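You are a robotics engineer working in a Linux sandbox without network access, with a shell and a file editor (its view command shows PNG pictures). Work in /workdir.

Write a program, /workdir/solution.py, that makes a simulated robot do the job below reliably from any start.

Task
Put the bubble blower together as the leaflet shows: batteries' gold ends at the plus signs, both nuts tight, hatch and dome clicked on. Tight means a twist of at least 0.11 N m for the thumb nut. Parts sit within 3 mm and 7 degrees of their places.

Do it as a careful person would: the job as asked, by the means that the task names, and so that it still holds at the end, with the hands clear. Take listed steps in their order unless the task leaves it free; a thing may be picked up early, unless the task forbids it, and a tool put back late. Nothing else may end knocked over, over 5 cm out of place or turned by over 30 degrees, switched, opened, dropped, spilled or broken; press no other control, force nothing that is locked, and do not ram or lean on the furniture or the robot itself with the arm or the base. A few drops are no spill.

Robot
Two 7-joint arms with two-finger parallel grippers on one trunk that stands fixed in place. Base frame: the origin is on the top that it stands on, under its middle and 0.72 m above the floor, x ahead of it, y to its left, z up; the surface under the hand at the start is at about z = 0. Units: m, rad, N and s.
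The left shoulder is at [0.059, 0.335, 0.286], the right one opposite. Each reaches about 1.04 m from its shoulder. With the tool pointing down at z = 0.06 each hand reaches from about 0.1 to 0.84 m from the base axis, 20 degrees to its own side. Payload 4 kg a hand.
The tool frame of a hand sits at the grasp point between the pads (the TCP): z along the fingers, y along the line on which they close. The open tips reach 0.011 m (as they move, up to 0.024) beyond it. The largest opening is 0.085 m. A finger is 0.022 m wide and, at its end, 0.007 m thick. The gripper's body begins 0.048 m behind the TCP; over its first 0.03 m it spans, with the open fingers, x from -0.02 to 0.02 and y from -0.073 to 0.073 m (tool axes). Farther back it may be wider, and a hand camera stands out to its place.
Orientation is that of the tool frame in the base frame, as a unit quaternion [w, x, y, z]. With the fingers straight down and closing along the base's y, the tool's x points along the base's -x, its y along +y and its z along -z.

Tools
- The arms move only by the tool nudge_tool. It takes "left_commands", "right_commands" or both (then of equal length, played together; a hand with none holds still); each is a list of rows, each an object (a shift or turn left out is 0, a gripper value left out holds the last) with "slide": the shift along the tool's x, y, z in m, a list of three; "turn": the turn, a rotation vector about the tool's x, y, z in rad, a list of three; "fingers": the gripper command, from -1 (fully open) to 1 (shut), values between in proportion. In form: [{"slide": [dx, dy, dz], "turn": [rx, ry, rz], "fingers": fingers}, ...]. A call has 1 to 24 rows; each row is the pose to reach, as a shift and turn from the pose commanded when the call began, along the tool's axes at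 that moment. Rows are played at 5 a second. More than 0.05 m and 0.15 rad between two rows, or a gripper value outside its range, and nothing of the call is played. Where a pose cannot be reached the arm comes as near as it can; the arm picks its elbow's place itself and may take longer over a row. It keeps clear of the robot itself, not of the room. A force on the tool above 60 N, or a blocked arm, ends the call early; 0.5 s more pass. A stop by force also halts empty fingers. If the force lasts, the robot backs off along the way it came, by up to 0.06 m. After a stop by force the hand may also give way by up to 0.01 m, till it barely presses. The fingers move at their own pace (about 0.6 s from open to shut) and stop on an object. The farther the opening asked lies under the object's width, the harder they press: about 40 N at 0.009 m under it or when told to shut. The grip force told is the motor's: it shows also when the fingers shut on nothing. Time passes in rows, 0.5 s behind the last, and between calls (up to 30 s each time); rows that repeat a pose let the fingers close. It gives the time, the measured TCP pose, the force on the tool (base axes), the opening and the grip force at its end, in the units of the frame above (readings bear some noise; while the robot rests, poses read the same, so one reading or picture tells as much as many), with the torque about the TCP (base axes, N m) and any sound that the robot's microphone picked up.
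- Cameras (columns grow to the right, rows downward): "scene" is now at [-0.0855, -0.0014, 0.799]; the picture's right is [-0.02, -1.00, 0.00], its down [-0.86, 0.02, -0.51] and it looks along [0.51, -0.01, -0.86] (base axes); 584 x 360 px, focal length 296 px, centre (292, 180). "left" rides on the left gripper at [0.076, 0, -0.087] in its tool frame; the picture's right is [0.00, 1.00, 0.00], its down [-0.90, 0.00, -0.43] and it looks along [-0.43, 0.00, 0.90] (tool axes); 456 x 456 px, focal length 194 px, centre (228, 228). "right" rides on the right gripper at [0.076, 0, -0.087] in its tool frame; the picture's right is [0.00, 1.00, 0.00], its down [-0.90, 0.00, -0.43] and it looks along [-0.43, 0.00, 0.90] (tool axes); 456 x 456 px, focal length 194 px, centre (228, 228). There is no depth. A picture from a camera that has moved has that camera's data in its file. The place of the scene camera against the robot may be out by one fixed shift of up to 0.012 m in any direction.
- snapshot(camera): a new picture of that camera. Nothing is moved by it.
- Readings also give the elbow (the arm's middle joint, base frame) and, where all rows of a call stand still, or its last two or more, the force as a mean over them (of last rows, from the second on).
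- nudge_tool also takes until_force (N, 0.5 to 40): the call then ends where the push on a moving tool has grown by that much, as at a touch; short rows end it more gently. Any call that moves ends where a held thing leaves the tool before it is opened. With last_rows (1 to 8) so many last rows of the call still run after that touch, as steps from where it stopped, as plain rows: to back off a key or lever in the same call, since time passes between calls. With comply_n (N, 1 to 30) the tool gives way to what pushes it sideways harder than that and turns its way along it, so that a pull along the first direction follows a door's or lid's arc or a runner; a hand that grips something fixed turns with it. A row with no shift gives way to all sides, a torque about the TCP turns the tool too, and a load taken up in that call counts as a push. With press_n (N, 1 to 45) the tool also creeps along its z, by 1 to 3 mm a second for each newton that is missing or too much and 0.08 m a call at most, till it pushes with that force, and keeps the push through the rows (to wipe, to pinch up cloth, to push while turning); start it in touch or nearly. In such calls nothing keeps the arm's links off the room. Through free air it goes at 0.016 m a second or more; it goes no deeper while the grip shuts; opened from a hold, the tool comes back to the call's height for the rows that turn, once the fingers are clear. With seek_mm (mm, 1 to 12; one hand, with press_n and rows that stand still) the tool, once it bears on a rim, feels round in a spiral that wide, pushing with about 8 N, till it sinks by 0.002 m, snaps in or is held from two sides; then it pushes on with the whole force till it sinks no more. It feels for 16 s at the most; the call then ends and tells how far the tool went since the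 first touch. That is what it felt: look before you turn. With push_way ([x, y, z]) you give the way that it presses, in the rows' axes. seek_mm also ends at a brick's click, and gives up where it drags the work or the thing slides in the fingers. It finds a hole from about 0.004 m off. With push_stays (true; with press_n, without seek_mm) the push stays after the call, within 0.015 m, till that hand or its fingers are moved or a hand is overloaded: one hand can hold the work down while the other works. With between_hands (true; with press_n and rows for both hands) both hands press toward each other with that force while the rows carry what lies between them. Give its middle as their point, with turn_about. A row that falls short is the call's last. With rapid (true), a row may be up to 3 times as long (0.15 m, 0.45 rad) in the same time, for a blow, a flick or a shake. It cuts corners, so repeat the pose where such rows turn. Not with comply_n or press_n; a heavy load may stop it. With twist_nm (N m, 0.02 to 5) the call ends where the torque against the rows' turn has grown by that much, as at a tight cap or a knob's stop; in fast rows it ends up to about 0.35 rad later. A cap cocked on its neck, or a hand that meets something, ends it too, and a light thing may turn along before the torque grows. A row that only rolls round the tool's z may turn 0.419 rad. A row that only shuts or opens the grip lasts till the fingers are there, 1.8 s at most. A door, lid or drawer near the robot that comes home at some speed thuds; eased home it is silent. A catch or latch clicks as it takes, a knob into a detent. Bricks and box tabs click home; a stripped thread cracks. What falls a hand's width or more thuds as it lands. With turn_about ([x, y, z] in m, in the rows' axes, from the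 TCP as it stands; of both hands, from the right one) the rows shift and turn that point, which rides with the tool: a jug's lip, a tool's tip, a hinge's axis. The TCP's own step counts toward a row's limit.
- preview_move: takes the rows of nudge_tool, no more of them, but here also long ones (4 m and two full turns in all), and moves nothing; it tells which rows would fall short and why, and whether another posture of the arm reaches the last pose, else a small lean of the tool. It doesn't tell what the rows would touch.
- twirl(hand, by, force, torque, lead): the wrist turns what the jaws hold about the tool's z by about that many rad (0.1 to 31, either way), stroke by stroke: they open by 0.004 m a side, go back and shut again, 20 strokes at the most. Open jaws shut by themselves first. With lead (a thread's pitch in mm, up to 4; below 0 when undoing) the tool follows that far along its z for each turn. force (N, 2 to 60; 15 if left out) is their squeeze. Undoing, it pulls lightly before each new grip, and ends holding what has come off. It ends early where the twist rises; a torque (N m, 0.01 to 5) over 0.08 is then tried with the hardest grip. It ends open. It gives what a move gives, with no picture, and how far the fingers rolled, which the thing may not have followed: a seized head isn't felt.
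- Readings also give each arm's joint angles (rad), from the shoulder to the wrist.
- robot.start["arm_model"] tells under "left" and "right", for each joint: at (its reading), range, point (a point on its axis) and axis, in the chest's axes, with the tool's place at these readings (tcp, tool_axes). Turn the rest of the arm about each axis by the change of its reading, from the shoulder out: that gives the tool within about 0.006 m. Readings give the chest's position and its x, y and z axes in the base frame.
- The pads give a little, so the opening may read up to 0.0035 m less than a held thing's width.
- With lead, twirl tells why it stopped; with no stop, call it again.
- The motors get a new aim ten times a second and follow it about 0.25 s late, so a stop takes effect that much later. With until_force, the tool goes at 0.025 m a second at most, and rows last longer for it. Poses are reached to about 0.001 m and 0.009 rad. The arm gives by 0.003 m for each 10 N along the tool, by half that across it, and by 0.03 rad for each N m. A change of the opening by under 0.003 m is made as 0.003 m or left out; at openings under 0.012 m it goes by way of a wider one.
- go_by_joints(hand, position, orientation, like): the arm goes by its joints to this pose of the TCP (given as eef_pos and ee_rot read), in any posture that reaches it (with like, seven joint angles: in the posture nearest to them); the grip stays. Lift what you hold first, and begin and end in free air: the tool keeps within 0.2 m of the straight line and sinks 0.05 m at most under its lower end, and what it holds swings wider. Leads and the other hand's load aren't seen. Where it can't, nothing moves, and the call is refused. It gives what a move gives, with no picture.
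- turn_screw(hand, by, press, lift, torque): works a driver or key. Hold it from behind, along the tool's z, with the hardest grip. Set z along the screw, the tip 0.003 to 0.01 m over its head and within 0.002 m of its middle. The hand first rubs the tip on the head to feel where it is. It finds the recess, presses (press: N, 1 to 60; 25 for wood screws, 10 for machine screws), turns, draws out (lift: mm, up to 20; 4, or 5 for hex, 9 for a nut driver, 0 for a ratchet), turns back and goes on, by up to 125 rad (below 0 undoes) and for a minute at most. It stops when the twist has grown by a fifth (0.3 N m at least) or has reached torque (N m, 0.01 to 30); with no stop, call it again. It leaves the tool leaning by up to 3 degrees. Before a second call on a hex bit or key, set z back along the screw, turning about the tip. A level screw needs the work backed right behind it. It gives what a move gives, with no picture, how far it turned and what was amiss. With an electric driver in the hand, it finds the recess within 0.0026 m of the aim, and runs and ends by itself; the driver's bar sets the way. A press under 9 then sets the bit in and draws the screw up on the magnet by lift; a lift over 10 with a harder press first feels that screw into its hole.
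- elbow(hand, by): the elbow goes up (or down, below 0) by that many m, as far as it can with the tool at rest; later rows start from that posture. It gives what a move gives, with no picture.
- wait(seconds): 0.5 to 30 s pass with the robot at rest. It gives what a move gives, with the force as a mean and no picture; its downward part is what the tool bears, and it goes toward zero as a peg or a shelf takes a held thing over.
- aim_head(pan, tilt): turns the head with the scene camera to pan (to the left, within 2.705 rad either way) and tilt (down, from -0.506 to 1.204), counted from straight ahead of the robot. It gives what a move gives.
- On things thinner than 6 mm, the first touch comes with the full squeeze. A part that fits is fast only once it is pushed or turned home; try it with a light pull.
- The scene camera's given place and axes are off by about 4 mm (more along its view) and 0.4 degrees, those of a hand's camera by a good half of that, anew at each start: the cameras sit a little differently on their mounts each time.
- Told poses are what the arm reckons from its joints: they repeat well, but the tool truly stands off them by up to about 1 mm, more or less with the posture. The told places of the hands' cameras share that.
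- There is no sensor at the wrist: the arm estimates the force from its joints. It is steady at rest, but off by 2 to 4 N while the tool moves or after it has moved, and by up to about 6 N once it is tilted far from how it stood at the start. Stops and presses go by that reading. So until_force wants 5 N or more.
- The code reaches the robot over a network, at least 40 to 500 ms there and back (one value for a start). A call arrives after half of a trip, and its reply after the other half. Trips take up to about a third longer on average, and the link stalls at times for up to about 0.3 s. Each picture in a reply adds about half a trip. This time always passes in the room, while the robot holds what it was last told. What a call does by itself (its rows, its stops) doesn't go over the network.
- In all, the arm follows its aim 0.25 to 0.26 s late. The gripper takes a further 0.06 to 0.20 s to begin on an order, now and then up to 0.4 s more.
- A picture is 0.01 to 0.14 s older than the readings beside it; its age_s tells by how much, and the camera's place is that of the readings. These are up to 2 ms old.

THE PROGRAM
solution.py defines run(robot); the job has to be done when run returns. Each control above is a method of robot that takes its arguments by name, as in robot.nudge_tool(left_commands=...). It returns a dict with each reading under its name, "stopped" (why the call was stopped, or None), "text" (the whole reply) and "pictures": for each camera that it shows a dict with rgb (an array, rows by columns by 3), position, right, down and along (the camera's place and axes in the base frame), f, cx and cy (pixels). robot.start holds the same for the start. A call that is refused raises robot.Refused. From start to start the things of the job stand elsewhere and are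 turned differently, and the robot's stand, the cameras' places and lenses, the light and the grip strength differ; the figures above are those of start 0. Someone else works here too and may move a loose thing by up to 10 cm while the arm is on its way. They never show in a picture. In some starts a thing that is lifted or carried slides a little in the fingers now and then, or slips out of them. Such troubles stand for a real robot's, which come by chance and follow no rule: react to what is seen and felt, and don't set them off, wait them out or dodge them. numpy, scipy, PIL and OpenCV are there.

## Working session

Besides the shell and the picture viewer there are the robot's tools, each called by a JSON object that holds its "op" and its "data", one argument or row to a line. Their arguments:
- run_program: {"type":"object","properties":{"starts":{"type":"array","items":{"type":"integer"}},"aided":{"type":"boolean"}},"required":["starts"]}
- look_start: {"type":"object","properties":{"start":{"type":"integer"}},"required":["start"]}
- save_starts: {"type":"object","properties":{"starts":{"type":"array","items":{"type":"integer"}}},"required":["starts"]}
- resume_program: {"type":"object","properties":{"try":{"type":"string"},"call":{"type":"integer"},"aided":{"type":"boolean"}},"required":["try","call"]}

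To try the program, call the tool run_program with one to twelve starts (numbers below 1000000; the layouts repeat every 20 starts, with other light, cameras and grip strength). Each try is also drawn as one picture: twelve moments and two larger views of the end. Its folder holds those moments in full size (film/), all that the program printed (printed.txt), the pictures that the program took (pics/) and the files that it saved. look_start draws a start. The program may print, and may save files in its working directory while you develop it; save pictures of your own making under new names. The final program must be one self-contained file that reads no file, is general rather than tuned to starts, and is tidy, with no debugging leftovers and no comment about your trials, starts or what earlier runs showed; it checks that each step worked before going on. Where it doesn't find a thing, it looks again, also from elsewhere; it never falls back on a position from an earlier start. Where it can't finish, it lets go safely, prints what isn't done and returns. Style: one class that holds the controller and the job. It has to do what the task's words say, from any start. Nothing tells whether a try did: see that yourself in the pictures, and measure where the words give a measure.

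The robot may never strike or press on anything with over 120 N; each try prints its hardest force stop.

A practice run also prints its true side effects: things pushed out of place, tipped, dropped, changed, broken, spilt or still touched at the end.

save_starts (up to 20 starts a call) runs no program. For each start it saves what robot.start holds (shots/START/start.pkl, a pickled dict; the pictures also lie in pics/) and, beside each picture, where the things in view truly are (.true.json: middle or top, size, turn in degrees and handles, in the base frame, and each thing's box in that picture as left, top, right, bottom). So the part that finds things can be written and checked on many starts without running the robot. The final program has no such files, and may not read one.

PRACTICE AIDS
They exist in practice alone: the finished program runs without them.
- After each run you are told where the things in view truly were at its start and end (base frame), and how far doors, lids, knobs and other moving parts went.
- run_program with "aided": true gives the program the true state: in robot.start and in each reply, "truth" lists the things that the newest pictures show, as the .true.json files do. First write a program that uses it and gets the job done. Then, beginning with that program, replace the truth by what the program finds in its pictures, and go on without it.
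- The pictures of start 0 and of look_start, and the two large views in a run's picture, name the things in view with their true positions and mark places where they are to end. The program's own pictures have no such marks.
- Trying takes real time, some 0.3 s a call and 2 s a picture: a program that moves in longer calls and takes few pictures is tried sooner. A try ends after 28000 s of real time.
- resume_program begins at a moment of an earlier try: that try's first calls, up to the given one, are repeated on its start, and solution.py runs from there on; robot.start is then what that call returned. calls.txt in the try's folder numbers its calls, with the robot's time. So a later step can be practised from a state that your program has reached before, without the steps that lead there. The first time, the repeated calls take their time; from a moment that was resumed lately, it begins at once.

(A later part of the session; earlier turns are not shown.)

```bash
cd /workdir; cat dev/geo.py dev/see.py
```

```text
import contextlib
import itertools
import math
from types import SimpleNamespace as Bag

import cv2
import numpy as np
from scipy import sparse
from scipy.spatial import ConvexHull, cKDTree
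from scipy.spatial.transform import Rotation

MM = 0.001
DEG = math.pi / 180


# ---------------------------------------------------------------- poses (4 x 4 matrices, m)

def shift(x=0.0, y=0.0, z=0.0):
    pose = np.eye(4)
    pose[:3, 3] = x, y, z
    return pose


def spin(x=0.0, y=0.0, z=0.0):
    """The turn by a rotation vector."""
    pose = np.eye(4)
    pose[:3, :3] = cv2.Rodrigues(np.array([x, y, z], float))[0]
    return pose


def raised(pose, by):
    return shift(z=by) @ pose


def frame(axes, position):
    """The pose with these axes (as rows) at this position."""
    pose = shift(*position)
    pose[:3, :3] = Rotation.from_matrix(np.array(axes, float).T).as_matrix()
    return pose


def inverse(pose):
    back = np.eye(4)
    back[:3, :3] = pose[:3, :3].T
    back[:3, 3] = -pose[:3, :3].T @ pose[:3, 3]
    return back


def apply(pose, points):
    return np.asarray(points, float) @ pose[:3, :3].T + pose[:3, 3]


def turn_of(pose):
    return Rotation.from_matrix(pose[:3, :3]).as_rotvec()


def step_of(pose):
    """A pose as six numbers: its shift and its rotation vector."""
    return np.r_[pose[:3, 3], turn_of(pose)]


def stepped(step):
    return shift(*step[:3]) @ spin(*step[3:])


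def yaw_of(pose):
    return math.atan2(pose[1, 0] - pose[0, 1], pose[0, 0] + pose[1, 1])


def tilt_of(pose):
    return math.acos(min(1.0, max(-1.0, pose[2, 2])))


def wrap(angle, period=2 * math.pi):
    return (angle + period / 2) % period - period / 2


def unit(vectors):
    return vectors / (np.linalg.norm(vectors, axis=-1, keepdims=True) + 1e-12)


# ---------------------------------------------------------------- solids (given in mm)

def ring(radius, count=24, x=0.0, y=0.0, phase=0.0):
    angles = phase + np.arange(count) * 2 * math.pi / count
    return np.column_stack([x + radius * np.cos(angles), y + radius * np.sin(angles)])


def rect(width, depth, x=0.0, y=0.0):
    return np.array([[-1, -1], [1, -1], [1, 1], [-1, 1]]) * [width / 2, depth / 2] + [x, y]


def grown(outline, by):
    """A counter-clockwise outline with each of its sides moved outward."""
    outline = np.asarray(outline, float)
    sides = unit(np.roll(outline, -1, 0) - outline)
    after = np.column_stack([sides[:, 1], -sides[:, 0]])
    before = np.roll(after, 1, 0)
    return outline + by * (after + before) / (1 + (after * before).sum(1))[:, None]


def sweep(outline, profile, paint, capped=True, place=None):
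    """The solid made by running a profile of (outward offset, height) round an outline."""
    count = len(outline)
    corners = np.vstack([np.column_stack([grown(outline, by), np.full(count, z)]) for by, z in profile])
    faces = [[k + i, k + (i + 1) % count, k + count + (i + 1) % count, k + count + i]
             for k in range(0, len(corners) - count, count) for i in range(count)]
    if capped:
        faces += [list(range(count))[::-1], list(range(len(corners) - count, len(corners)))]
    return corners if place is None else apply(place, corners), faces, paint


def prism(outline, low, high, paint, place=None):
    return sweep(outline, [(0, low), (0, high)], paint, place=place)


def patch(outline, height, paint, place=None):
    """A flat mark that lies on a face."""
    corners = np.column_stack([outline, np.full(len(outline), height + 0.05)])
    return corners if place is None else apply(place, corners), [list(range(len(outline)))], paint


def placed(solids, pose):
    """The solids moved to a pose (m)."""
    return [(apply(pose, points * MM) / MM, loops, paint) for points, loops, paint in solids]


def build(solids):
    """Joins solids into a mesh (m) with its faces' normals and paints, and its edges."""
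    corners, faces, paints, count = [], [], [], 0
    for points, loops, paint in solids:
        corners.append(points * MM)
        faces += [np.array(loop) + count for loop in loops]
        paints += [paint] * len(loops)
        count += len(points)
    corners = np.vstack(corners)
    sides = {}
    for k, face in enumerate(faces):
        for a, b in zip(face, np.roll(face, -1)):
            sides.setdefault((min(a, b), max(a, b)), []).append(k)
    edges = np.array([[a, b, owners[0], owners[-1]] for (a, b), owners in sides.items()])
    spans = np.array([np.cross(corners[f], np.roll(corners[f], -1, 0)).sum(0) for f in faces])
    normals, areas = unit(spans), np.linalg.norm(spans, axis=1) / 2
    bend = (normals[edges[:, 2]] * normals[edges[:, 3]]).sum(1)
    return Bag(corners=corners, faces=faces, normals=normals, areas=areas, paints=np.array(paints, float), edges=edges,
               first=np.array([f[0] for f in faces]), sharp=(bend < 0.8) | (edges[:, 2] == edges[:, 3]))


def cloud_of(mesh, spacing=2 * MM):
    """Points along all edges of a mesh and, more sparsely, on its broad level faces."""
    ends = mesh.corners[mesh.edges[:, :2]]
    points = [np.linspace(a, b, 2 + int(np.linalg.norm(b - a) / spacing)) for a, b in ends]
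    for k in np.flatnonzero((mesh.normals[:, 2] > 0.99) & (mesh.areas > 50 * spacing ** 2)):
        face = mesh.corners[mesh.faces[k]]
        outline = face[:, :2].astype(np.float32)
        grid = itertools.product(*(np.arange(low, high, 3 * spacing) for low, high in zip(outline.min(0), outline.max(0))))
        points += [[[x, y, face[0, 2]]] for x, y in grid if cv2.pointPolygonTest(outline, (float(x), float(y)), False) > 0]
    points = np.vstack(points)
    return points[np.unique(np.floor(points / spacing), axis=0, return_index=True)[1]]


def resting_faces(mesh):
    """The outward normals of the faces of a mesh's hull on which it stays lying."""
    centre = np.average([mesh.corners[face].mean(0) for face in mesh.faces], 0, mesh.areas)
    hull = ConvexHull(mesh.corners)
    normals, triangles = hull.equations[:, :3], mesh.corners[hull.simplices] - centre
    sides = (np.cross(triangles, np.roll(triangles, -1, 1)) * normals[:, None]).sum(2)
    return normals[(sides > -1e-9).all(1) | (sides < 1e-9).all(1)]


# ---------------------------------------------------------------- matching meshes to pictures

OPPONENT = np.array([[1 / 3, 1 / 3, 1 / 3], [0.9, -0.9, 0.0], [0.45, 0.45, -0.9]])


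def told_pose(picture):
    return frame([picture["right"], picture["down"], picture["along"]], picture["position"])


def make_view(picture, mount):
    """A white-balanced picture with its camera's told and corrected pose (x right, y down, z along)."""
    rgb = picture["rgb"].astype(np.float32)
    sample = rgb[::4, ::4].reshape(-1, 3) + 1
    grey = sample[(sample.max(1) < 1.3 * sample.min(1)) & (sample.min(1) > 40) & (sample.max(1) < 250)]
    if len(grey) > 200:
        rgb = rgb / np.median(grey / grey.mean(1, keepdims=True), 0).astype(np.float32)
    tones = cv2.GaussianBlur(rgb @ OPPONENT.T.astype(np.float32), (0, 0), 0.6)
    told = told_pose(picture)
    return Bag(rgb=rgb, tones=tones, told=told, camera=told @ mount, f=picture["f"], size=np.array(rgb.shape[1::-1]),
               centre=np.array([picture["cx"], picture["cy"]]) - 0.5, screens=[])


def to_pixels(view, points):
    """Pixels of points that are given in the camera's frame."""
    return view.centre + view.f * points[..., :2] / np.maximum(points[..., 2:], 1e-4)


def project(view, points):
    return to_pixels(view, apply(inverse(view.camera), points))


def cast(view, pixels, height):
    """Where the rays through pixels meet a level plane."""
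    pixels = np.asarray(pixels, float)
    rays = np.concatenate([(pixels - view.centre) / view.f, np.ones(pixels.shape[:-1] + (1,))], -1)
    rays = rays @ view.camera[:3, :3].T
    return view.camera[:3, 3] + rays * ((height - view.camera[2, 3]) / np.minimum(rays[..., 2:], -1e-3))


def look_up(image, pixels):
    pixels = pixels.astype(np.float32)
    return cv2.remap(image, pixels[..., 0], pixels[..., 1], cv2.INTER_LINEAR, borderMode=cv2.BORDER_REPLICATE)


def clipped(polygon, near=0.01):
    """The part of a polygon (camera's frame) that lies in front of the lens."""
    kept = []
    for a, b in zip(polygon, np.roll(polygon, -1, 0)):
        if a[2] >= near:
            kept.append(a)
        if (a[2] >= near) != (b[2] >= near):
            kept.append(a + (b - a) * (near - a[2]) / (b[2] - a[2]))
    return np.array(kept).reshape(-1, 3)


def render(view, things, zoom=2, whole=False):
    """Face numbers and inverse depths of (mesh, pose) pairs, in a window round the first or in the whole picture."""
    to_camera = inverse(view.camera)
    span = np.array([[0, 0], view.size]) if whole else project(view, apply(things[0][1], things[0][0].corners))
    low = np.clip(np.floor(span.min(0)) - 3, 0, view.size - 1)
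    size = ((np.clip(np.ceil(span.max(0)) + 4, low + 1, view.size) - low) * zoom).astype(int)
    numbers = np.full(size[::-1], -1, np.int32)
    nearness = np.zeros(size[::-1], np.float32)
    across, down = [((low[k] + np.arange(size[k]) / zoom - view.centre[k]) / view.f).astype(np.float32) for k in (0, 1)]
    count = 0
    for mesh, pose in things:
        seen = to_camera @ pose
        corners, normals = apply(seen, mesh.corners), mesh.normals @ seen[:3, :3].T
        pixels = (to_pixels(view, corners) - low) * zoom
        offsets = (normals * corners[mesh.first]).sum(1)
        behind = corners[:, 2].min() < 0.01
        hidden = not behind and ((pixels.max(0) < 0).any() or (pixels.min(0) > size).any())
        for k in [] if hidden else np.flatnonzero(offsets < -1e-5):
            polygon = pixels[mesh.faces[k]]
            if behind:
                polygon = (to_pixels(view, clipped(corners[mesh.faces[k]])) - low) * zoom
                if len(polygon) < 3:
                    continue
            polygon = np.round(polygon * 16).astype(np.int32)
            x, y, w, h = cv2.boundingRect(polygon)
            x0, y0, x1, y1 = max(x >> 4, 0), max(y >> 4, 0), min((x + w >> 4) + 2, size[0]), min((y + h >> 4) + 2, size[1])
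            if x0 >= x1 or y0 >= y1:
                continue
            mask = cv2.fillPoly(np.zeros((y1 - y0, x1 - x0), np.uint8), [polygon - (x0 * 16, y0 * 16)], 1, shift=4)
            a, b, c = (normals[k] / offsets[k]).tolist()
            plane = np.minimum(a * across[x0:x1] + (b * down[y0:y1, None] + c),
                               1 / max(corners[mesh.faces[k], 2].min(), 0.01))
            front = (mask > 0) & (plane > nearness[y0:y1, x0:x1])
            nearness[y0:y1, x0:x1][front] = plane[front]
            numbers[y0:y1, x0:x1][front] = count + k
        count += len(mesh.faces)
    return Bag(numbers=numbers, nearness=nearness, low=low, zoom=zoom,
               paints=np.vstack([mesh.paints for mesh, _ in things] + [[0, 0, 0]]),
               normals=np.vstack([mesh.normals @ pose[:3, :3].T for mesh, pose in things] + [[0, 0, 0]]))


def edge_marks(view, mesh, pose, others=(), spacing=2.0):
    """Points on the mesh's visible edges, their directions, and the change of colour expected across them."""
    seen = inverse(view.camera) @ pose
    corners = apply(seen, mesh.corners)
    front = ((mesh.normals @ seen[:3, :3].T) * corners[mesh.first]).sum(1) < 0
    one, two = front[mesh.edges[:, 2]], front[mesh.edges[:, 3]]
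    edges = mesh.edges[(one != two) | (one & mesh.sharp)]
    ends = to_pixels(view, corners)[edges[:, :2]]
    lengths = np.minimum(np.linalg.norm(ends[:, 1] - ends[:, 0], axis=1), 600)
    counts = np.where(lengths > 0.8, np.maximum(1, np.round(lengths / spacing)), 0).astype(int)
    which = np.repeat(np.arange(len(edges)), counts)
    share = (np.arange(len(which)) - np.repeat(np.cumsum(counts) - counts, counts) + 0.5) / counts[which]
    ways = mesh.corners[edges[which, 1]] - mesh.corners[edges[which, 0]]
    marks = Bag(points=mesh.corners[edges[which, 0]] + share[:, None] * ways, ways=unit(ways),
                edges=edges[which, :2], share=share)
    local, pixels, normals = place_marks(view, marks, pose)
    drawing = render(view, [(mesh, pose), *others, *view.screens])

    def read(image, offset):
        spots = np.round((pixels + offset * normals - drawing.low) * drawing.zoom).astype(int)
        return image[np.clip(spots[:, 1], 0, image.shape[0] - 1), np.clip(spots[:, 0], 0, image.shape[1] - 1)]

    numbers = np.array([read(drawing.numbers, offset) for offset in (-0.8, 0.8, -2.0, 2.0)])
    depths = 1 / np.maximum([read(drawing.nearness, offset) for offset in (-0.8, 0.8, -2.0, 2.0)], 1e-3)
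    left, right = numbers[:2]
    foreign = numbers >= len(mesh.faces)
    keep = (local[:, 2] > 0.02) & ((pixels > 3) & (pixels < view.size - 4)).all(1)
    keep &= depths[:2].max(0) > local[:, 2] - 0.8 * MM
    keep &= ~(foreign & (depths < local[:, 2] - 5 * MM)).any(0)
    keep &= ((numbers >= 0) & ~foreign)[:2].any(0)
    alike = (drawing.paints[left] == drawing.paints[right]).all(1)
    keep &= ~(alike & ((drawing.normals[left] * drawing.normals[right]).sum(1) > 0.9)
              & (np.abs(depths[0] - depths[1]) < 3 * MM))
    change = (drawing.paints[right] - drawing.paints[left]) @ OPPONENT.T
    change[(left < 0) | (right < 0), 0] = 0
    marks.change = unit(change) * (np.linalg.norm(change, axis=1, keepdims=True) > 22)
    marks.worth = np.where(alike, 0.4, 1.0) * np.minimum(1, lengths[which] / spacing)
    return Bag(**{name: values[keep] for name, values in vars(marks).items()})


def place_marks(view, marks, pose):
    """The marks in the camera's frame, their pixels, and their edges' normals in the picture."""
    seen = inverse(view.camera) @ pose
    local = apply(seen, marks.points)
    pixels = to_pixels(view, local)
    along = unit(to_pixels(view, local + 1e-4 * marks.ways @ seen[:3, :3].T) - pixels)
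    return local, pixels, np.column_stack([along[:, 1], -along[:, 0]])


def edge_profiles(view, marks, pixels, normals, reach):
    """How strong a fitting edge is at half-pixel steps across each mark."""
    offsets = np.arange(-2 * reach - 2, 2 * reach + 3) / 2
    spots = pixels[:, None] + offsets[:, None] * normals[:, None]
    aside = 0.7 * normals[:, None, ::-1] * [1, -1]
    tones = (look_up(view.tones, spots + aside) + look_up(view.tones, spots - aside)) / 2
    slopes = (tones[:, 2:] - tones[:, :-2]) / (tones[:, :, 0].mean(1) + 15)[:, None, None]
    sizes = np.linalg.norm(slopes, axis=2)
    agreement = (slopes * marks.change[:, None]).sum(2) / (sizes + 1e-6)
    return offsets[1:-1], sizes * np.where(marks.change.any(1)[:, None], np.clip(0.4 + 1.5 * agreement, 0, 1), 1)


def edge_peaks(view, marks, pose, reach):
    """Candidate edges across each mark, and how the marks move with a step of the pose."""
    local, pixels, normals = place_marks(view, marks, pose)
    offsets, strength = edge_profiles(view, marks, pixels, normals, reach)
    before, at, after = strength[:, :-2], strength[:, 1:-1], strength[:, 2:]
    places = offsets[1:-1] + 0.25 * np.clip((after - before) / np.maximum(2 * at - before - after, 1e-6), -1, 1)
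    weights = ((at > before) & (at >= after)) * at ** 2 / (at ** 2 + 0.06 ** 2)
    pull = np.column_stack([normals, -(normals * local[:, :2]).sum(1) / local[:, 2]]) * (view.f / local[:, 2:])
    own_pull = pull @ (inverse(view.camera) @ pose)[:3, :3]
    return Bag(places=places, weights=weights, worth=marks.worth, pull=own_pull,
               by_pose=np.hstack([own_pull, np.cross(marks.points, own_pull)]),
               by_camera=-np.hstack([pull, np.cross(local, pull)]))


def soft_match(peaks, moved, blur):
    """Each mark's weighted offset to the edges near it once it has moved, and the trust in that."""
    weights = peaks.weights * np.exp(-0.5 * ((peaks.places - moved[:, None]) / blur) ** 2)
    total = weights.sum(1)
    return (weights * peaks.places).sum(1) / (total + 1e-9), peaks.worth * total / (total + 0.15)


def solve_step(blocks, stiffness, error, blurs):
    """The step that lays marks on edges. Blocks are (peaks, Jacobian); a prior pulls the error to zero."""
    step = np.zeros(len(error))
    for blur in blurs:
        matrix, vector = stiffness.copy(), -stiffness @ error
        for peaks, jacobian in blocks:
            offsets, trust = soft_match(peaks, jacobian @ step, blur)
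            weighted = jacobian.T * (trust / max(blur, 1.5) ** 2)
            matrix += weighted @ jacobian
            vector += weighted @ offsets
        step = np.linalg.solve(matrix, vector)
    return step


COARSE = ((8, (4.0, 3.0, 2.0)), (4, (1.6, 1.1, 0.8)), (2, (0.7, 0.6)))
FINE = COARSE[1:]
WIDE = ((14, (7.0, 5.5, 4.0)), COARSE[0], *COARSE)


def spread(across, up, tilt, yaw):
    """How far a thing's middle may be off, across and up in mm, and its tilt and yaw in degrees."""
    return np.array([across * MM, across * MM, up * MM, tilt * DEG, tilt * DEG, yaw * DEG])


def share_matched(blocks, step):
    """The share of the marks that lie on an edge after the step."""
    matched = sum(soft_match(peaks, jacobian @ step, 0.6)[1].sum() for peaks, jacobian in blocks)
    return matched / (sum(peaks.worth.sum() for peaks, _ in blocks) + 2)


def fit(views, mesh, guess, sigmas, others=(), rounds=FINE):
    """The pose near the guess at which the mesh's edges lie on those in the views, and the share that does."""
    pose, turn = guess, guess[:3, :3]
    to_base = np.block([[turn, turn @ np.cross(np.eye(3), mesh.middle).T], [0 * turn, turn]])
    stiffness = to_base.T @ np.diag(sigmas ** -2) @ to_base
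    for reach, blurs in rounds:
        found = [(view, edge_marks(view, mesh, pose, others)) for view in views]
        found = [edge_peaks(view, marks, pose, reach) for view, marks in found if len(marks.worth) > 8]
        blocks = [(peaks, peaks.by_pose) for peaks in found]
        step = solve_step(blocks, stiffness, step_of(inverse(guess) @ pose), blurs)
        pose = pose @ stepped(step)
    return pose, share_matched(blocks, step)


def rough_mount(views, mesh, guess, others):
    """The level shift of the mesh and the shift of the camera on its mount that best agree with each view alone."""
    rows, gaps = [np.diag([0, 0, 3, 0.1, 0.1, 0.1])], [np.zeros(6)]
    for view in views:
        view.camera = view.told
        pose, share = fit([view], mesh, guess, spread(8, 5, 0.7, 2), others, WIDE)
        weight = 1 if share > 0.55 else 0.01
        rows.append(weight * np.hstack([np.eye(3), -view.told[:3, :3]]))
        gaps.append(weight * (apply(pose, mesh.middle) - apply(guess, mesh.middle)))
    return np.split(np.linalg.lstsq(np.vstack(rows), np.hstack(gaps), rcond=None)[0], 2)


def fit_mount(views, mesh, guess, others):
    """Like fit, but also finds how the camera sits off its told place. Gives the pose, that offset and the share."""
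    moved, offset = rough_mount(views, mesh, guess, others)
    pose, mount = shift(*moved) @ guess, np.r_[offset, 0, 0, 0]
    stiffness = np.diag(np.r_[spread(8, 0.3, 0.1, 2), spread(2.5, 2.5, 0.3, 0.3)] ** -2)
    for reach, blurs in COARSE + FINE:
        blocks = []
        for view in views:
            view.camera = view.told @ stepped(mount)
            marks = edge_marks(view, mesh, pose, others)
            if len(marks.worth) > 8:
                peaks = edge_peaks(view, marks, pose, reach)
                blocks.append((peaks, np.hstack([peaks.by_pose, peaks.by_camera])))
        step = solve_step(blocks, stiffness, np.r_[step_of(inverse(guess) @ pose), mount], blurs)
        pose, mount = pose @ stepped(step[:6]), mount + step[6:]
    for view in views:
        view.camera = view.told @ stepped(mount)
    return pose, stepped(mount), share_matched(blocks, step)


def apart(view, mesh, one, other):
    """How many pixels the mesh's corners lie apart between two poses."""
    gaps = project(view, apply(one, mesh.corners)) - project(view, apply(other, mesh.corners))
    return math.sqrt((gaps ** 2).sum(1).mean())
```

```bash
cd /workdir; cat dev/find.py
```

```text
# ---------------------------------------------------------------- finding things in pictures

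MAT_TOP = 0.006
MAT = np.array([[0.07, -0.205], [0.97, 0.145]])
BENCH = np.array([[0.0, -0.27], [1.02, 0.39]])
STAND = np.array([(-205, 0), (-350, 268), (-402, 0)])
FIXTURES = build([prism(STAND, 308, 732, WHITE, frame([(0, 1, 0), (0, 0, 1), (1, 0, 0)], (0, 0, 0))),
                  post(56, 0, 700, WHITE), *[post(62, 0, 300, WHITE, 59, y) for y in (-335, 335)]])
CELL, TILE = 1.5 * MM, 3 * MM
BEARINGS = 8
FACE_WORTH = 0.12
EDGE_TOLL = 0.45


def inside(box, points, margin=0.0):
    return ((points[..., :2] > box[0] + margin) & (points[..., :2] < box[1] - margin)).all(-1)


def widen(mask, pixels):
    return cv2.dilate(mask.astype(np.float32), np.ones((2 * pixels + 1,) * 2))


def is_grey(paint):
    return np.ptp(paint) < 10


def likeness(view, paint):
    """How well each pixel fits a paint, from 0 to 1."""
    key = tuple(paint)
    if key not in view.likes:
        tone = OPPONENT @ paint
        tint = complex(*tone[1:]) / (tone[0] + 21)
        if is_grey(paint):
            misfit = (np.abs(view.tints) / 0.16) ** 2 + (np.log(view.light / float(tone[0] + 10)) / 0.5) ** 2
        else:
            error = view.tints / tint - 1
            misfit = (error.real / 0.33) ** 2 + (error.imag / (0.06 + 0.035 / abs(tint))) ** 2
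        view.likes[key] = np.exp(-misfit ** 2 / 4).astype(np.float32)
    return view.likes[key]


def measure(view):
    """Adds to a view each pixel's tint and brightness against the mat, and how well it passes for the bare bench."""
    if hasattr(view, "bench"):
        return
    tones = view.tones
    floor = cast(view, np.stack(np.meshgrid(*map(np.arange, view.size)), -1), 0.0)
    view.clear = 1 - widen(render(view, view.screens, 1, True).numbers >= 0, 4)
    bare = inside(BENCH, floor, 0.03) & (np.hypot(tones[..., 1], tones[..., 2]) < 0.1 * tones[..., 0]) & (view.clear > 0)
    level = np.median((tones[..., 0] / np.where(inside(MAT, floor), 1, 1.87))[bare]) if bare.sum() > 500 else 70
    tones = tones * np.float32(100 / level)
    view.light, view.likes = tones[..., 0] + 10, {}
    view.tints = (tones[..., 1] + 1j * tones[..., 2]) / (tones[..., 0] + 21)
    around = cv2.medianBlur(np.clip(view.light / 1.5, 1, 255).astype(np.uint8), 61) * np.float32(1.5)
    contrast = np.log(view.light / around)
    contrast[(contrast > 0) & ~inside(MAT, floor, 4 * MM)] = 0
    misfit = (np.abs(view.tints) / 0.16) ** 2 + (contrast / np.where(contrast > 0, 0.2, 0.5)) ** 2
    view.bench = np.exp(-misfit ** 2 / 4).astype(np.float32)


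def explain(view, known):
    """Notes for each pixel how well the bench or one of the known (mesh, pose) pairs accounts for it."""
    measure(view)
    view.plain, view.covered = view.bench, np.zeros_like(view.bench)
    if known:
        drawing = render(view, known, 1, True)
        palette, shades = np.unique(drawing.paints, axis=0, return_inverse=True)
        shades = np.where(drawing.numbers < 0, -1, shades.ravel()[drawing.numbers])
        view.plain, view.covered = view.bench * widen(shades < 0, 2), widen(shades >= 0, 4)
        for shade in np.unique(shades[shades >= 0]):
            view.plain = np.maximum(view.plain, likeness(view, palette[shade]) * widen(shades == shade, 3))
    view.plain = np.minimum(1, np.maximum(view.plain, likeness(view, BLUE) * view.covered))


def sample(view, image, points):
    """An image's values at a grid of points, and how freely the view shows each of them."""
    local = apply(inverse(view.camera), points)
    pixels = to_pixels(view, local)
    shown = (local[..., 2] > 0.04) & ((pixels > 1) & (pixels < view.size - 2)).all(-1)
    pixels = np.clip(pixels, 0, view.size)
    return look_up(image, pixels), look_up(view.clear, pixels) * shown * np.minimum(1, 0.25 / np.abs(local[..., 2])) ** 2


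def chart(views, images, grid):
    """The mean of the views' images at a grid of points."""
    values, weights = np.moveaxis([sample(view, image, grid) for view, image in zip(views, images)], 1, 0)
    return (values * weights).sum(0) / (weights.sum(0) + 0.15)


def level_grid(height):
    """Points over the whole bench, a tile apart."""
    x, y = np.meshgrid(*(np.arange(low, high, TILE) for low, high in BENCH.T))
    return np.stack([x, y, np.full_like(x, height)], -1)


def relief_of(known):
    """The height of the bench, or of the known (mesh, pose) pairs on it, at each tile."""
    grid = level_grid(0.0)
    view = Bag(camera=frame(np.diag([1, -1, -1]), (*grid[-1, 0, :2], 50.0)), f=50.0 / TILE, centre=np.zeros(2),
               size=np.array(grid.shape[1::-1]))
    nearness = render(view, [*known, (FIXTURES, np.eye(4))], 1, True).nearness[::-1]
    return np.maximum(50.0 - 1 / np.maximum(nearness, 0.01), MAT_TOP * inside(MAT, grid)).astype(np.float32)


def height_at(relief, points):
    column, row = np.clip(np.rint((points[..., :2] - BENCH[0]) / TILE), 0, np.array(relief.shape[::-1]) - 1).astype(int).T
    return relief[row, column]


def disc(radius):
    return cv2.getStructuringElement(cv2.MORPH_ELLIPSE, (2 * round(radius / TILE) + 1,) * 2)


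def evidence(view, mesh):
    """Pixels that have the mesh's main paint and are not accounted for; for a grey mesh also corners on the bench."""
    paint = mesh.paints[0]
    if not is_grey(paint):
        return likeness(view, paint) * (1 - view.plain)
    greyness = np.exp(-(np.abs(view.tints) / 0.16) ** 4 / 4).astype(np.float32)
    corners = cv2.cornerMinEigenVal(np.log(view.light), 7) * (1 - view.covered) * (1 - widen(1 - greyness, 5))
    own = np.max([likeness(view, paint) for paint in mesh.palette], 0)
    return np.maximum(own * (1 - view.plain), 0.6 * corners / (corners + 0.001))


def likely_spots(views, mesh, relief, count):
    """The points over the bench, and over what stands on it, at which the views show most evidence of the mesh."""
    images, ceiling = [evidence(view, mesh) for view in views], cv2.dilate(relief, disc(0.6 * mesh.radius))
    grids = np.array([level_grid(height) for height in np.arange(13, 70, 12) * MM])
    charts = np.array([cv2.GaussianBlur(chart(views, images, grid) ** 2, (0, 0), 0.45 * mesh.radius / TILE) for grid in grids])
    charts *= (grids[..., 2] < np.minimum(ceiling, 0.06) + 14 * MM) & (grids[..., 2] > cv2.erode(relief, disc(9 * MM)))
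    spots, least = [], max(0.003, 0.1 * charts.max())
    while len(spots) < count and charts.max() > least:
        spots.append(grids[np.unravel_index(charts.argmax(), charts.shape)])
        charts[np.linalg.norm((grids - spots[-1])[..., :2], axis=-1) < mesh.radius + 12 * MM] = 0
    return spots


def sphere(count):
    """Directions spread evenly."""
    z = 1 - (2 * np.arange(count) + 1) / count
    angles = np.arange(count) * math.pi * (3 - math.sqrt(5))
    return np.column_stack([np.sqrt(1 - z ** 2) * np.cos(angles), np.sqrt(1 - z ** 2) * np.sin(angles), z])


def facing(way):
    """Axes (as rows) whose third one points this way."""
    side = unit(np.cross([0.31, 0.95, 0.02], way))
    return np.array([side, np.cross(way, side), way])


def face_marks(view, mesh, pose, others=(), zoom=1):
    """Points all over the mesh's visible faces (its own frame), and the place of each one's paint in its palette."""
    drawing = render(view, [(mesh, pose), *others, *view.screens], zoom)
    rows, columns = np.nonzero((drawing.numbers >= 0) & (drawing.numbers < len(mesh.faces)))
    rays = np.column_stack([(np.column_stack([columns, rows]) / zoom + drawing.low - view.centre) / view.f, np.ones(len(rows))])
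    points = apply(inverse(pose) @ view.camera, rays / drawing.nearness[rows, columns, None])
    return points, mesh.shades.ravel()[drawing.numbers[rows, columns]]


def aspects_of(mesh, count=70):
    """Marks on the edges and faces that the mesh shows from each of many sides, with the mm or mm2 each stands for."""
    if not mesh.aspects:
        sides, found = sphere(110), []
        for side in sides:
            view = Bag(camera=frame(facing(-side), mesh.middle + 0.3 * side), f=300.0, size=np.array([120, 120]),
                       centre=np.array([60.0, 60.0]), screens=[])
            marks, (points, shades) = edge_marks(view, mesh, np.eye(4)), face_marks(view, mesh, np.eye(4))
            on_edges = np.searchsorted(np.cumsum(marks.worth), (np.arange(count) + 0.5) / count * marks.worth.sum())
            on_faces = ((np.arange(count) * 0.618034) % 1 * len(points)).astype(int)
            found.append((np.vstack([marks.points[on_edges], points[on_faces]]) - mesh.middle, marks.ways[on_edges],
                          shades[on_faces], np.repeat([2 * marks.worth.sum(), FACE_WORTH * len(points)], count) / count))
        points, ways, shades, weights = map(np.array, zip(*found))
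        mesh.aspects = Bag(sides=sides, points=points, ways=ways, shades=shades, weights=weights)
    return mesh.aspects


def attitudes(mesh):
    """Rotation matrices that cover the ways in which the mesh can lie and look different."""
    turns = []
    for tilt in range(0, 181, 15):
        count = max(1, round(24 * math.sin(tilt * DEG) / (mesh.looks or 24)))
        for bearing in np.arange(count) * 2 * math.pi / count / (mesh.looks or 1):
            lean = spin(y=tilt * DEG) @ spin(z=bearing)
            if mesh.rolls == 1 or lean[2, 2] > -0.01 and (mesh.rolls or abs(lean[2, 1]) < 0.01):
                turns += [(spin(z=yaw * DEG) @ lean)[:3, :3] for yaw in range(0, 360, 15)]
    return np.array(turns)


def righted(mesh, pose):
    """Of the poses in which the mesh looks the same, the most upright one."""
    if mesh.rolls == 1:
        return pose
    roll = math.atan2(-pose[2, 1], pose[2, 2])
    if mesh.rolls:
        roll -= wrap(roll, 2 * math.pi / mesh.rolls)
    return pose @ shift(*mesh.middle) @ spin(x=roll) @ shift(*-mesh.middle)


def features(view, mesh, spot, axes, half):
    """Maps round a spot, square to the line of sight: edges by bearing, then what each of the mesh's paints gains."""
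    cells = np.arange(-half, half + 1) * CELL
    grid = spot + cells[None, :, None] * axes[0] + cells[:, None, None] * axes[1]
    tones, shown = sample(view, view.tones, grid)
    slopes = [cv2.Sobel(tones, cv2.CV_32F, *way) / (4 * (tones[..., :1] + 15)) for way in ((1, 0), (0, 1))]
    bearings = ring(1, 2 * BEARINGS)[:BEARINGS]
    sizes = np.array([np.linalg.norm(slopes[1] * x - slopes[0] * y, axis=2) for x, y in bearings])
    sizes *= (sizes / (sizes.max(0) + 1e-6)) ** 4
    maps = [size ** 2 / (size ** 2 + 0.12 ** 2) - EDGE_TOLL for size in sizes]
    maps += [sample(view, likeness(view, paint) - view.plain, grid)[0] for paint in mesh.palette]
    return np.array([cv2.GaussianBlur(layer, (0, 0), 0.6) for layer in maps]) * (shown > 0)


def search(views, mesh, spot, ceiling, count=6):
    """The best distinct poses of the mesh near a spot, with its foot between the table and a ceiling."""
    aspects, turns = aspects_of(mesh), attitudes(mesh)
    reach, size = math.ceil((0.4 * mesh.radius + 5 * MM) / CELL), math.ceil(mesh.radius / CELL)
    across = np.arange(2 - reach, reach - 1) * CELL
    offsets = np.array(list(itertools.product(across, across, np.arange(-9, 10, 3) * MM)))
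    tables = []
    for view in views:
        axes = facing(unit(spot - view.camera[:3, 3]))
        maps = features(view, mesh, spot, axes, size + reach)
        windows = np.lib.stride_tricks.sliding_window_view(maps, (2 * reach + 1,) * 2, (1, 2))
        seen = axes @ turns
        side = (-seen[:, 2] @ aspects.sides.T).argmax(1)
        flat = seen[:, :2].transpose(0, 2, 1)
        cells, ways = np.rint(aspects.points[side] @ flat / CELL).astype(int) + size, aspects.ways[side] @ flat
        bearings = np.rint(np.arctan2(ways[..., 1], ways[..., 0]) / math.pi * BEARINGS).astype(int) % BEARINGS
        index = np.ravel_multi_index((np.hstack([bearings, BEARINGS + aspects.shades[side]]), cells[..., 1], cells[..., 0]),
                                     windows.shape[:3], "clip")
        marks = sparse.csr_matrix((aspects.weights[side].ravel().astype(np.float32), index.ravel(),
                                   np.arange(len(turns) + 1) * index.shape[1]), (len(turns), np.prod(windows.shape[:3])))
        moved = np.clip(np.rint(offsets @ axes[:2].T / CELL).astype(int) + reach, 0, 2 * reach)
        tables.append((marks @ windows.reshape(marks.shape[1], -1), moved[:, 1] * (2 * reach + 1) + moved[:, 0]))
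    best = np.argsort(-sum(table.max(1) for table, _ in tables))[:500]
    scores = sum(table[best][:, moved] for table, moved in tables)
    feet = spot[2] + offsets[:, 2] + (turns[best, 2] @ (mesh.corners - mesh.middle).T).min(1)[:, None]
    scores[(feet < -2.5 * MM) | (feet > ceiling + 2.5 * MM)] = -np.inf
    poses, clouds = [], []
    for k in np.argsort(-scores.max(1))[:120]:
        pose = frame(turns[best[k]].T, spot + offsets[scores[k].argmax()]) @ shift(*-mesh.middle)
        if len(poses) < count and all(differ(mesh, pose, other) > 25 * DEG for other in poses):
            poses.append(pose)
    return poses


def differ(mesh, one, other):
    """The angle between two poses of a mesh, apart from turns that leave its look the same."""
    change = inverse(righted(mesh, one)) @ righted(mesh, other)
    return max(tilt_of(change), abs(wrap(yaw_of(change), 2 * math.pi / mesh.looks)) if mesh.looks else 0)


def paint_likeness(view, mesh, pose, others):
    """How well each pixel that the mesh would fill at a pose has the paint due there, and those rows and columns."""
    points, shades = face_marks(view, mesh, pose, others)
    column, row = np.clip(np.rint(project(view, apply(pose, points))), 0, view.size - 1).astype(int).T
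    likes = np.array([likeness(view, paint)[row, column] for paint in mesh.palette])
    return likes[shades, np.arange(len(shades))], (row, column)


def judge(views, mesh, pose, others):
    """How much of the views the mesh accounts for at a pose: mm of edges and mm2 of faces, less those it gets wrong."""
    score, total = 0.0, 0.02
    for view in views:
        marks = edge_marks(view, mesh, pose, others)
        if len(marks.worth) > 8:
            scale = np.linalg.norm(apply(pose, mesh.middle) - view.camera[:3, 3]) / view.f / MM
            trust = soft_match(edge_peaks(view, marks, pose, 2), np.zeros(len(marks.worth)), 0.7)[1]
            likes, pixels = paint_likeness(view, mesh, pose, others)
            gain = (likes - view.plain[pixels]).sum()
            score += (2 * scale * (trust - EDGE_TOLL * marks.worth).sum() + FACE_WORTH * scale ** 2 * gain) / scale
            total += 1 / scale
    return score / total


def paint_share(views, mesh, pose, others):
    """How many pixels the mesh would fill in the views at a pose, and how well they have its paints."""
    likes = [paint_likeness(view, mesh, pose, others)[0] for view in views]
    count = sum(map(len, likes))
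    return count, sum(map(np.sum, likes)) / (count + 1)


def best_views(views, point, radius, count=4, least=0.0):
    """The views that show all of a ball best, from 0 (far off or hidden) to 1."""
    for view in views:
        measure(view)
    probes = point + np.column_stack([ring(radius, 8), np.zeros(8)])
    shown = np.array([sample(view, view.clear, probes[None])[1].min() for view in views])
    return [views[k] for k in np.argsort(-shown)[:count] if shown[k] > max(least, 0.3 * shown.max())]


def settled(mesh, pose, ground):
    """The pose tipped onto the nearest face that the mesh can rest on, and set down at a height."""
    normal, middle = pose[:3, :3] @ mesh.rests[(mesh.rests @ pose[2, :3]).argmin()], apply(pose, mesh.middle)
    tip = unit(np.cross(normal, [0, 0, -1])) * math.acos(min(1.0, -normal[2]))
    pose = shift(*middle) @ spin(*tip) @ shift(*-middle) @ pose
    return shift(z=ground - apply(pose, mesh.corners)[:, 2].min()) @ pose


def rested(mesh, pose):
    """The pose made exactly level on the mat or the table if it is nearly so, or seems to be sunk into them."""
    pose = righted(mesh, pose)
    level = righted(mesh, settled(mesh, pose, MAT_TOP * inside(MAT, apply(pose, mesh.middle))))
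    gaps = (apply(pose, mesh.corners) - apply(level, mesh.corners))[:, 2]
    return level if np.ptp(gaps) < 2.5 * MM and -5 * MM < gaps.mean() < 2 * MM else pose


def refine(views, mesh, guess, relief, others):
    """Fits the mesh as lying flat and, where the ground is uneven, as leaning. Gives the better of these."""
    middle, floor, found = apply(guess, mesh.middle), cv2.erode(relief, disc(TILE)), []
    starts = [(settled(mesh, guess, height_at(relief, middle)), spread(2.5, 1.2, 1, 8), 0)]
    if np.ptp(height_at(relief, middle + 1.15 * (apply(guess, mesh.cloud) - middle))) > 2 * MM:
        starts.append((guess, spread(2.5, 2.5, 8, 8), 12))
    for start, sigmas, toll in starts:
        pose, share = fit(views, mesh, start, sigmas, others)
        cloud = apply(pose, mesh.cloud)
        toll += 10 * max(0, (height_at(floor, cloud) - cloud[:, 2]).max() / MM - 2.5)
        toll += 4 * (tilt_of(righted(mesh, pose)) > 120 * DEG)
        found.append(Bag(mesh=mesh, pose=righted(mesh, pose), share=share, score=judge(views, mesh, pose, others) - toll))
    return max(found, key=lambda find: find.score)


def locate(views, mesh, spot, relief, others):
    """Poses of the mesh near a spot, with their scores and their shares of matched edges."""
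    views, ceiling = best_views(views, spot, mesh.radius), height_at(cv2.dilate(relief, disc(mesh.radius)), spot)
    found = [refine(views, mesh, guess, relief, others) for guess in (search(views, mesh, spot, ceiling) if views else [])]
    best = max(found, key=lambda find: find.score, default=None)
    for flip in math.pi * np.eye(3) if best and best.share > 0.5 else []:
        guess = best.pose @ shift(*mesh.middle) @ spin(*flip) @ shift(*-mesh.middle)
        found.append(refine(views, mesh, guess, relief, others))
    return found


def stencil(outline, mesh, yaw, border):
    """A filter that answers to an area with this outline (mm), in a mesh that is turned by yaw about its middle."""
    half = math.ceil(mesh.radius / TILE) + 3
    outline = np.rint(16 * ((outline * MM - mesh.middle[:2]) @ spin(z=yaw)[:2, :2].T / TILE + half))
    shape = cv2.fillPoly(np.zeros((2 * half + 1,) * 2, np.float32), [outline.astype(np.int32)], 1, shift=4)
    return (2 * shape - widen(shape, border)) / shape.sum()


def locate_shell(views, mesh, heights):
    """Poses of the body, the cover or both, near one of the heights, that fit a blue area and the cover's white boss."""
    blues = [np.maximum(likeness(view, BLUE), likeness(view, SKY)) * (1 - view.plain) for view in views]
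    whites, yaws, found = [likeness(view, WHITE) for view in views], np.arange(0, 360, 5) * DEG, []
    for height in heights if views else []:
        grid = level_grid(height + 16 * MM)
        layers = [(chart(views, blues, grid), OUTLINE, 4)]
        if mesh.name != "body":
            layers.append((chart(views, whites, level_grid(height + mesh.box[1, 2] - 8 * MM)), ring(19, 16, *PEG), 2))
        scores = np.array([sum(cv2.filter2D(layer.astype(np.float32), -1, stencil(outline, mesh, yaw, border),
                                            borderType=cv2.BORDER_CONSTANT) for layer, outline, border in layers)
                           for yaw in yaws])
        for _ in range(3):
            turn, row, column = np.unravel_index(scores.argmax(), scores.shape)
            spot = grid[row, column]
            near = best_views(views, spot, 0.03, 3)
            if scores.max() > 0.2 and near:
                guess = shift(*spot[:2], height) @ spin(z=yaws[turn]) @ shift(*-mesh.middle[:2])
                sigmas = spread(6, 2, 1, 4) if height == MAT_TOP else spread(6, 8, 6, 4)
                pose, share = fit(near, mesh, guess, sigmas, (), COARSE[:1] * 2 + COARSE)
                found.append(Bag(mesh=mesh, pose=pose, share=share, score=judge(near, mesh, pose, ())))
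            alike = np.abs(wrap(yaws - yaws[turn]))[:, None, None] < 20 * DEG
            scores[alike & (np.linalg.norm(grid - spot, axis=-1) < 0.05)] = 0
    return found
```

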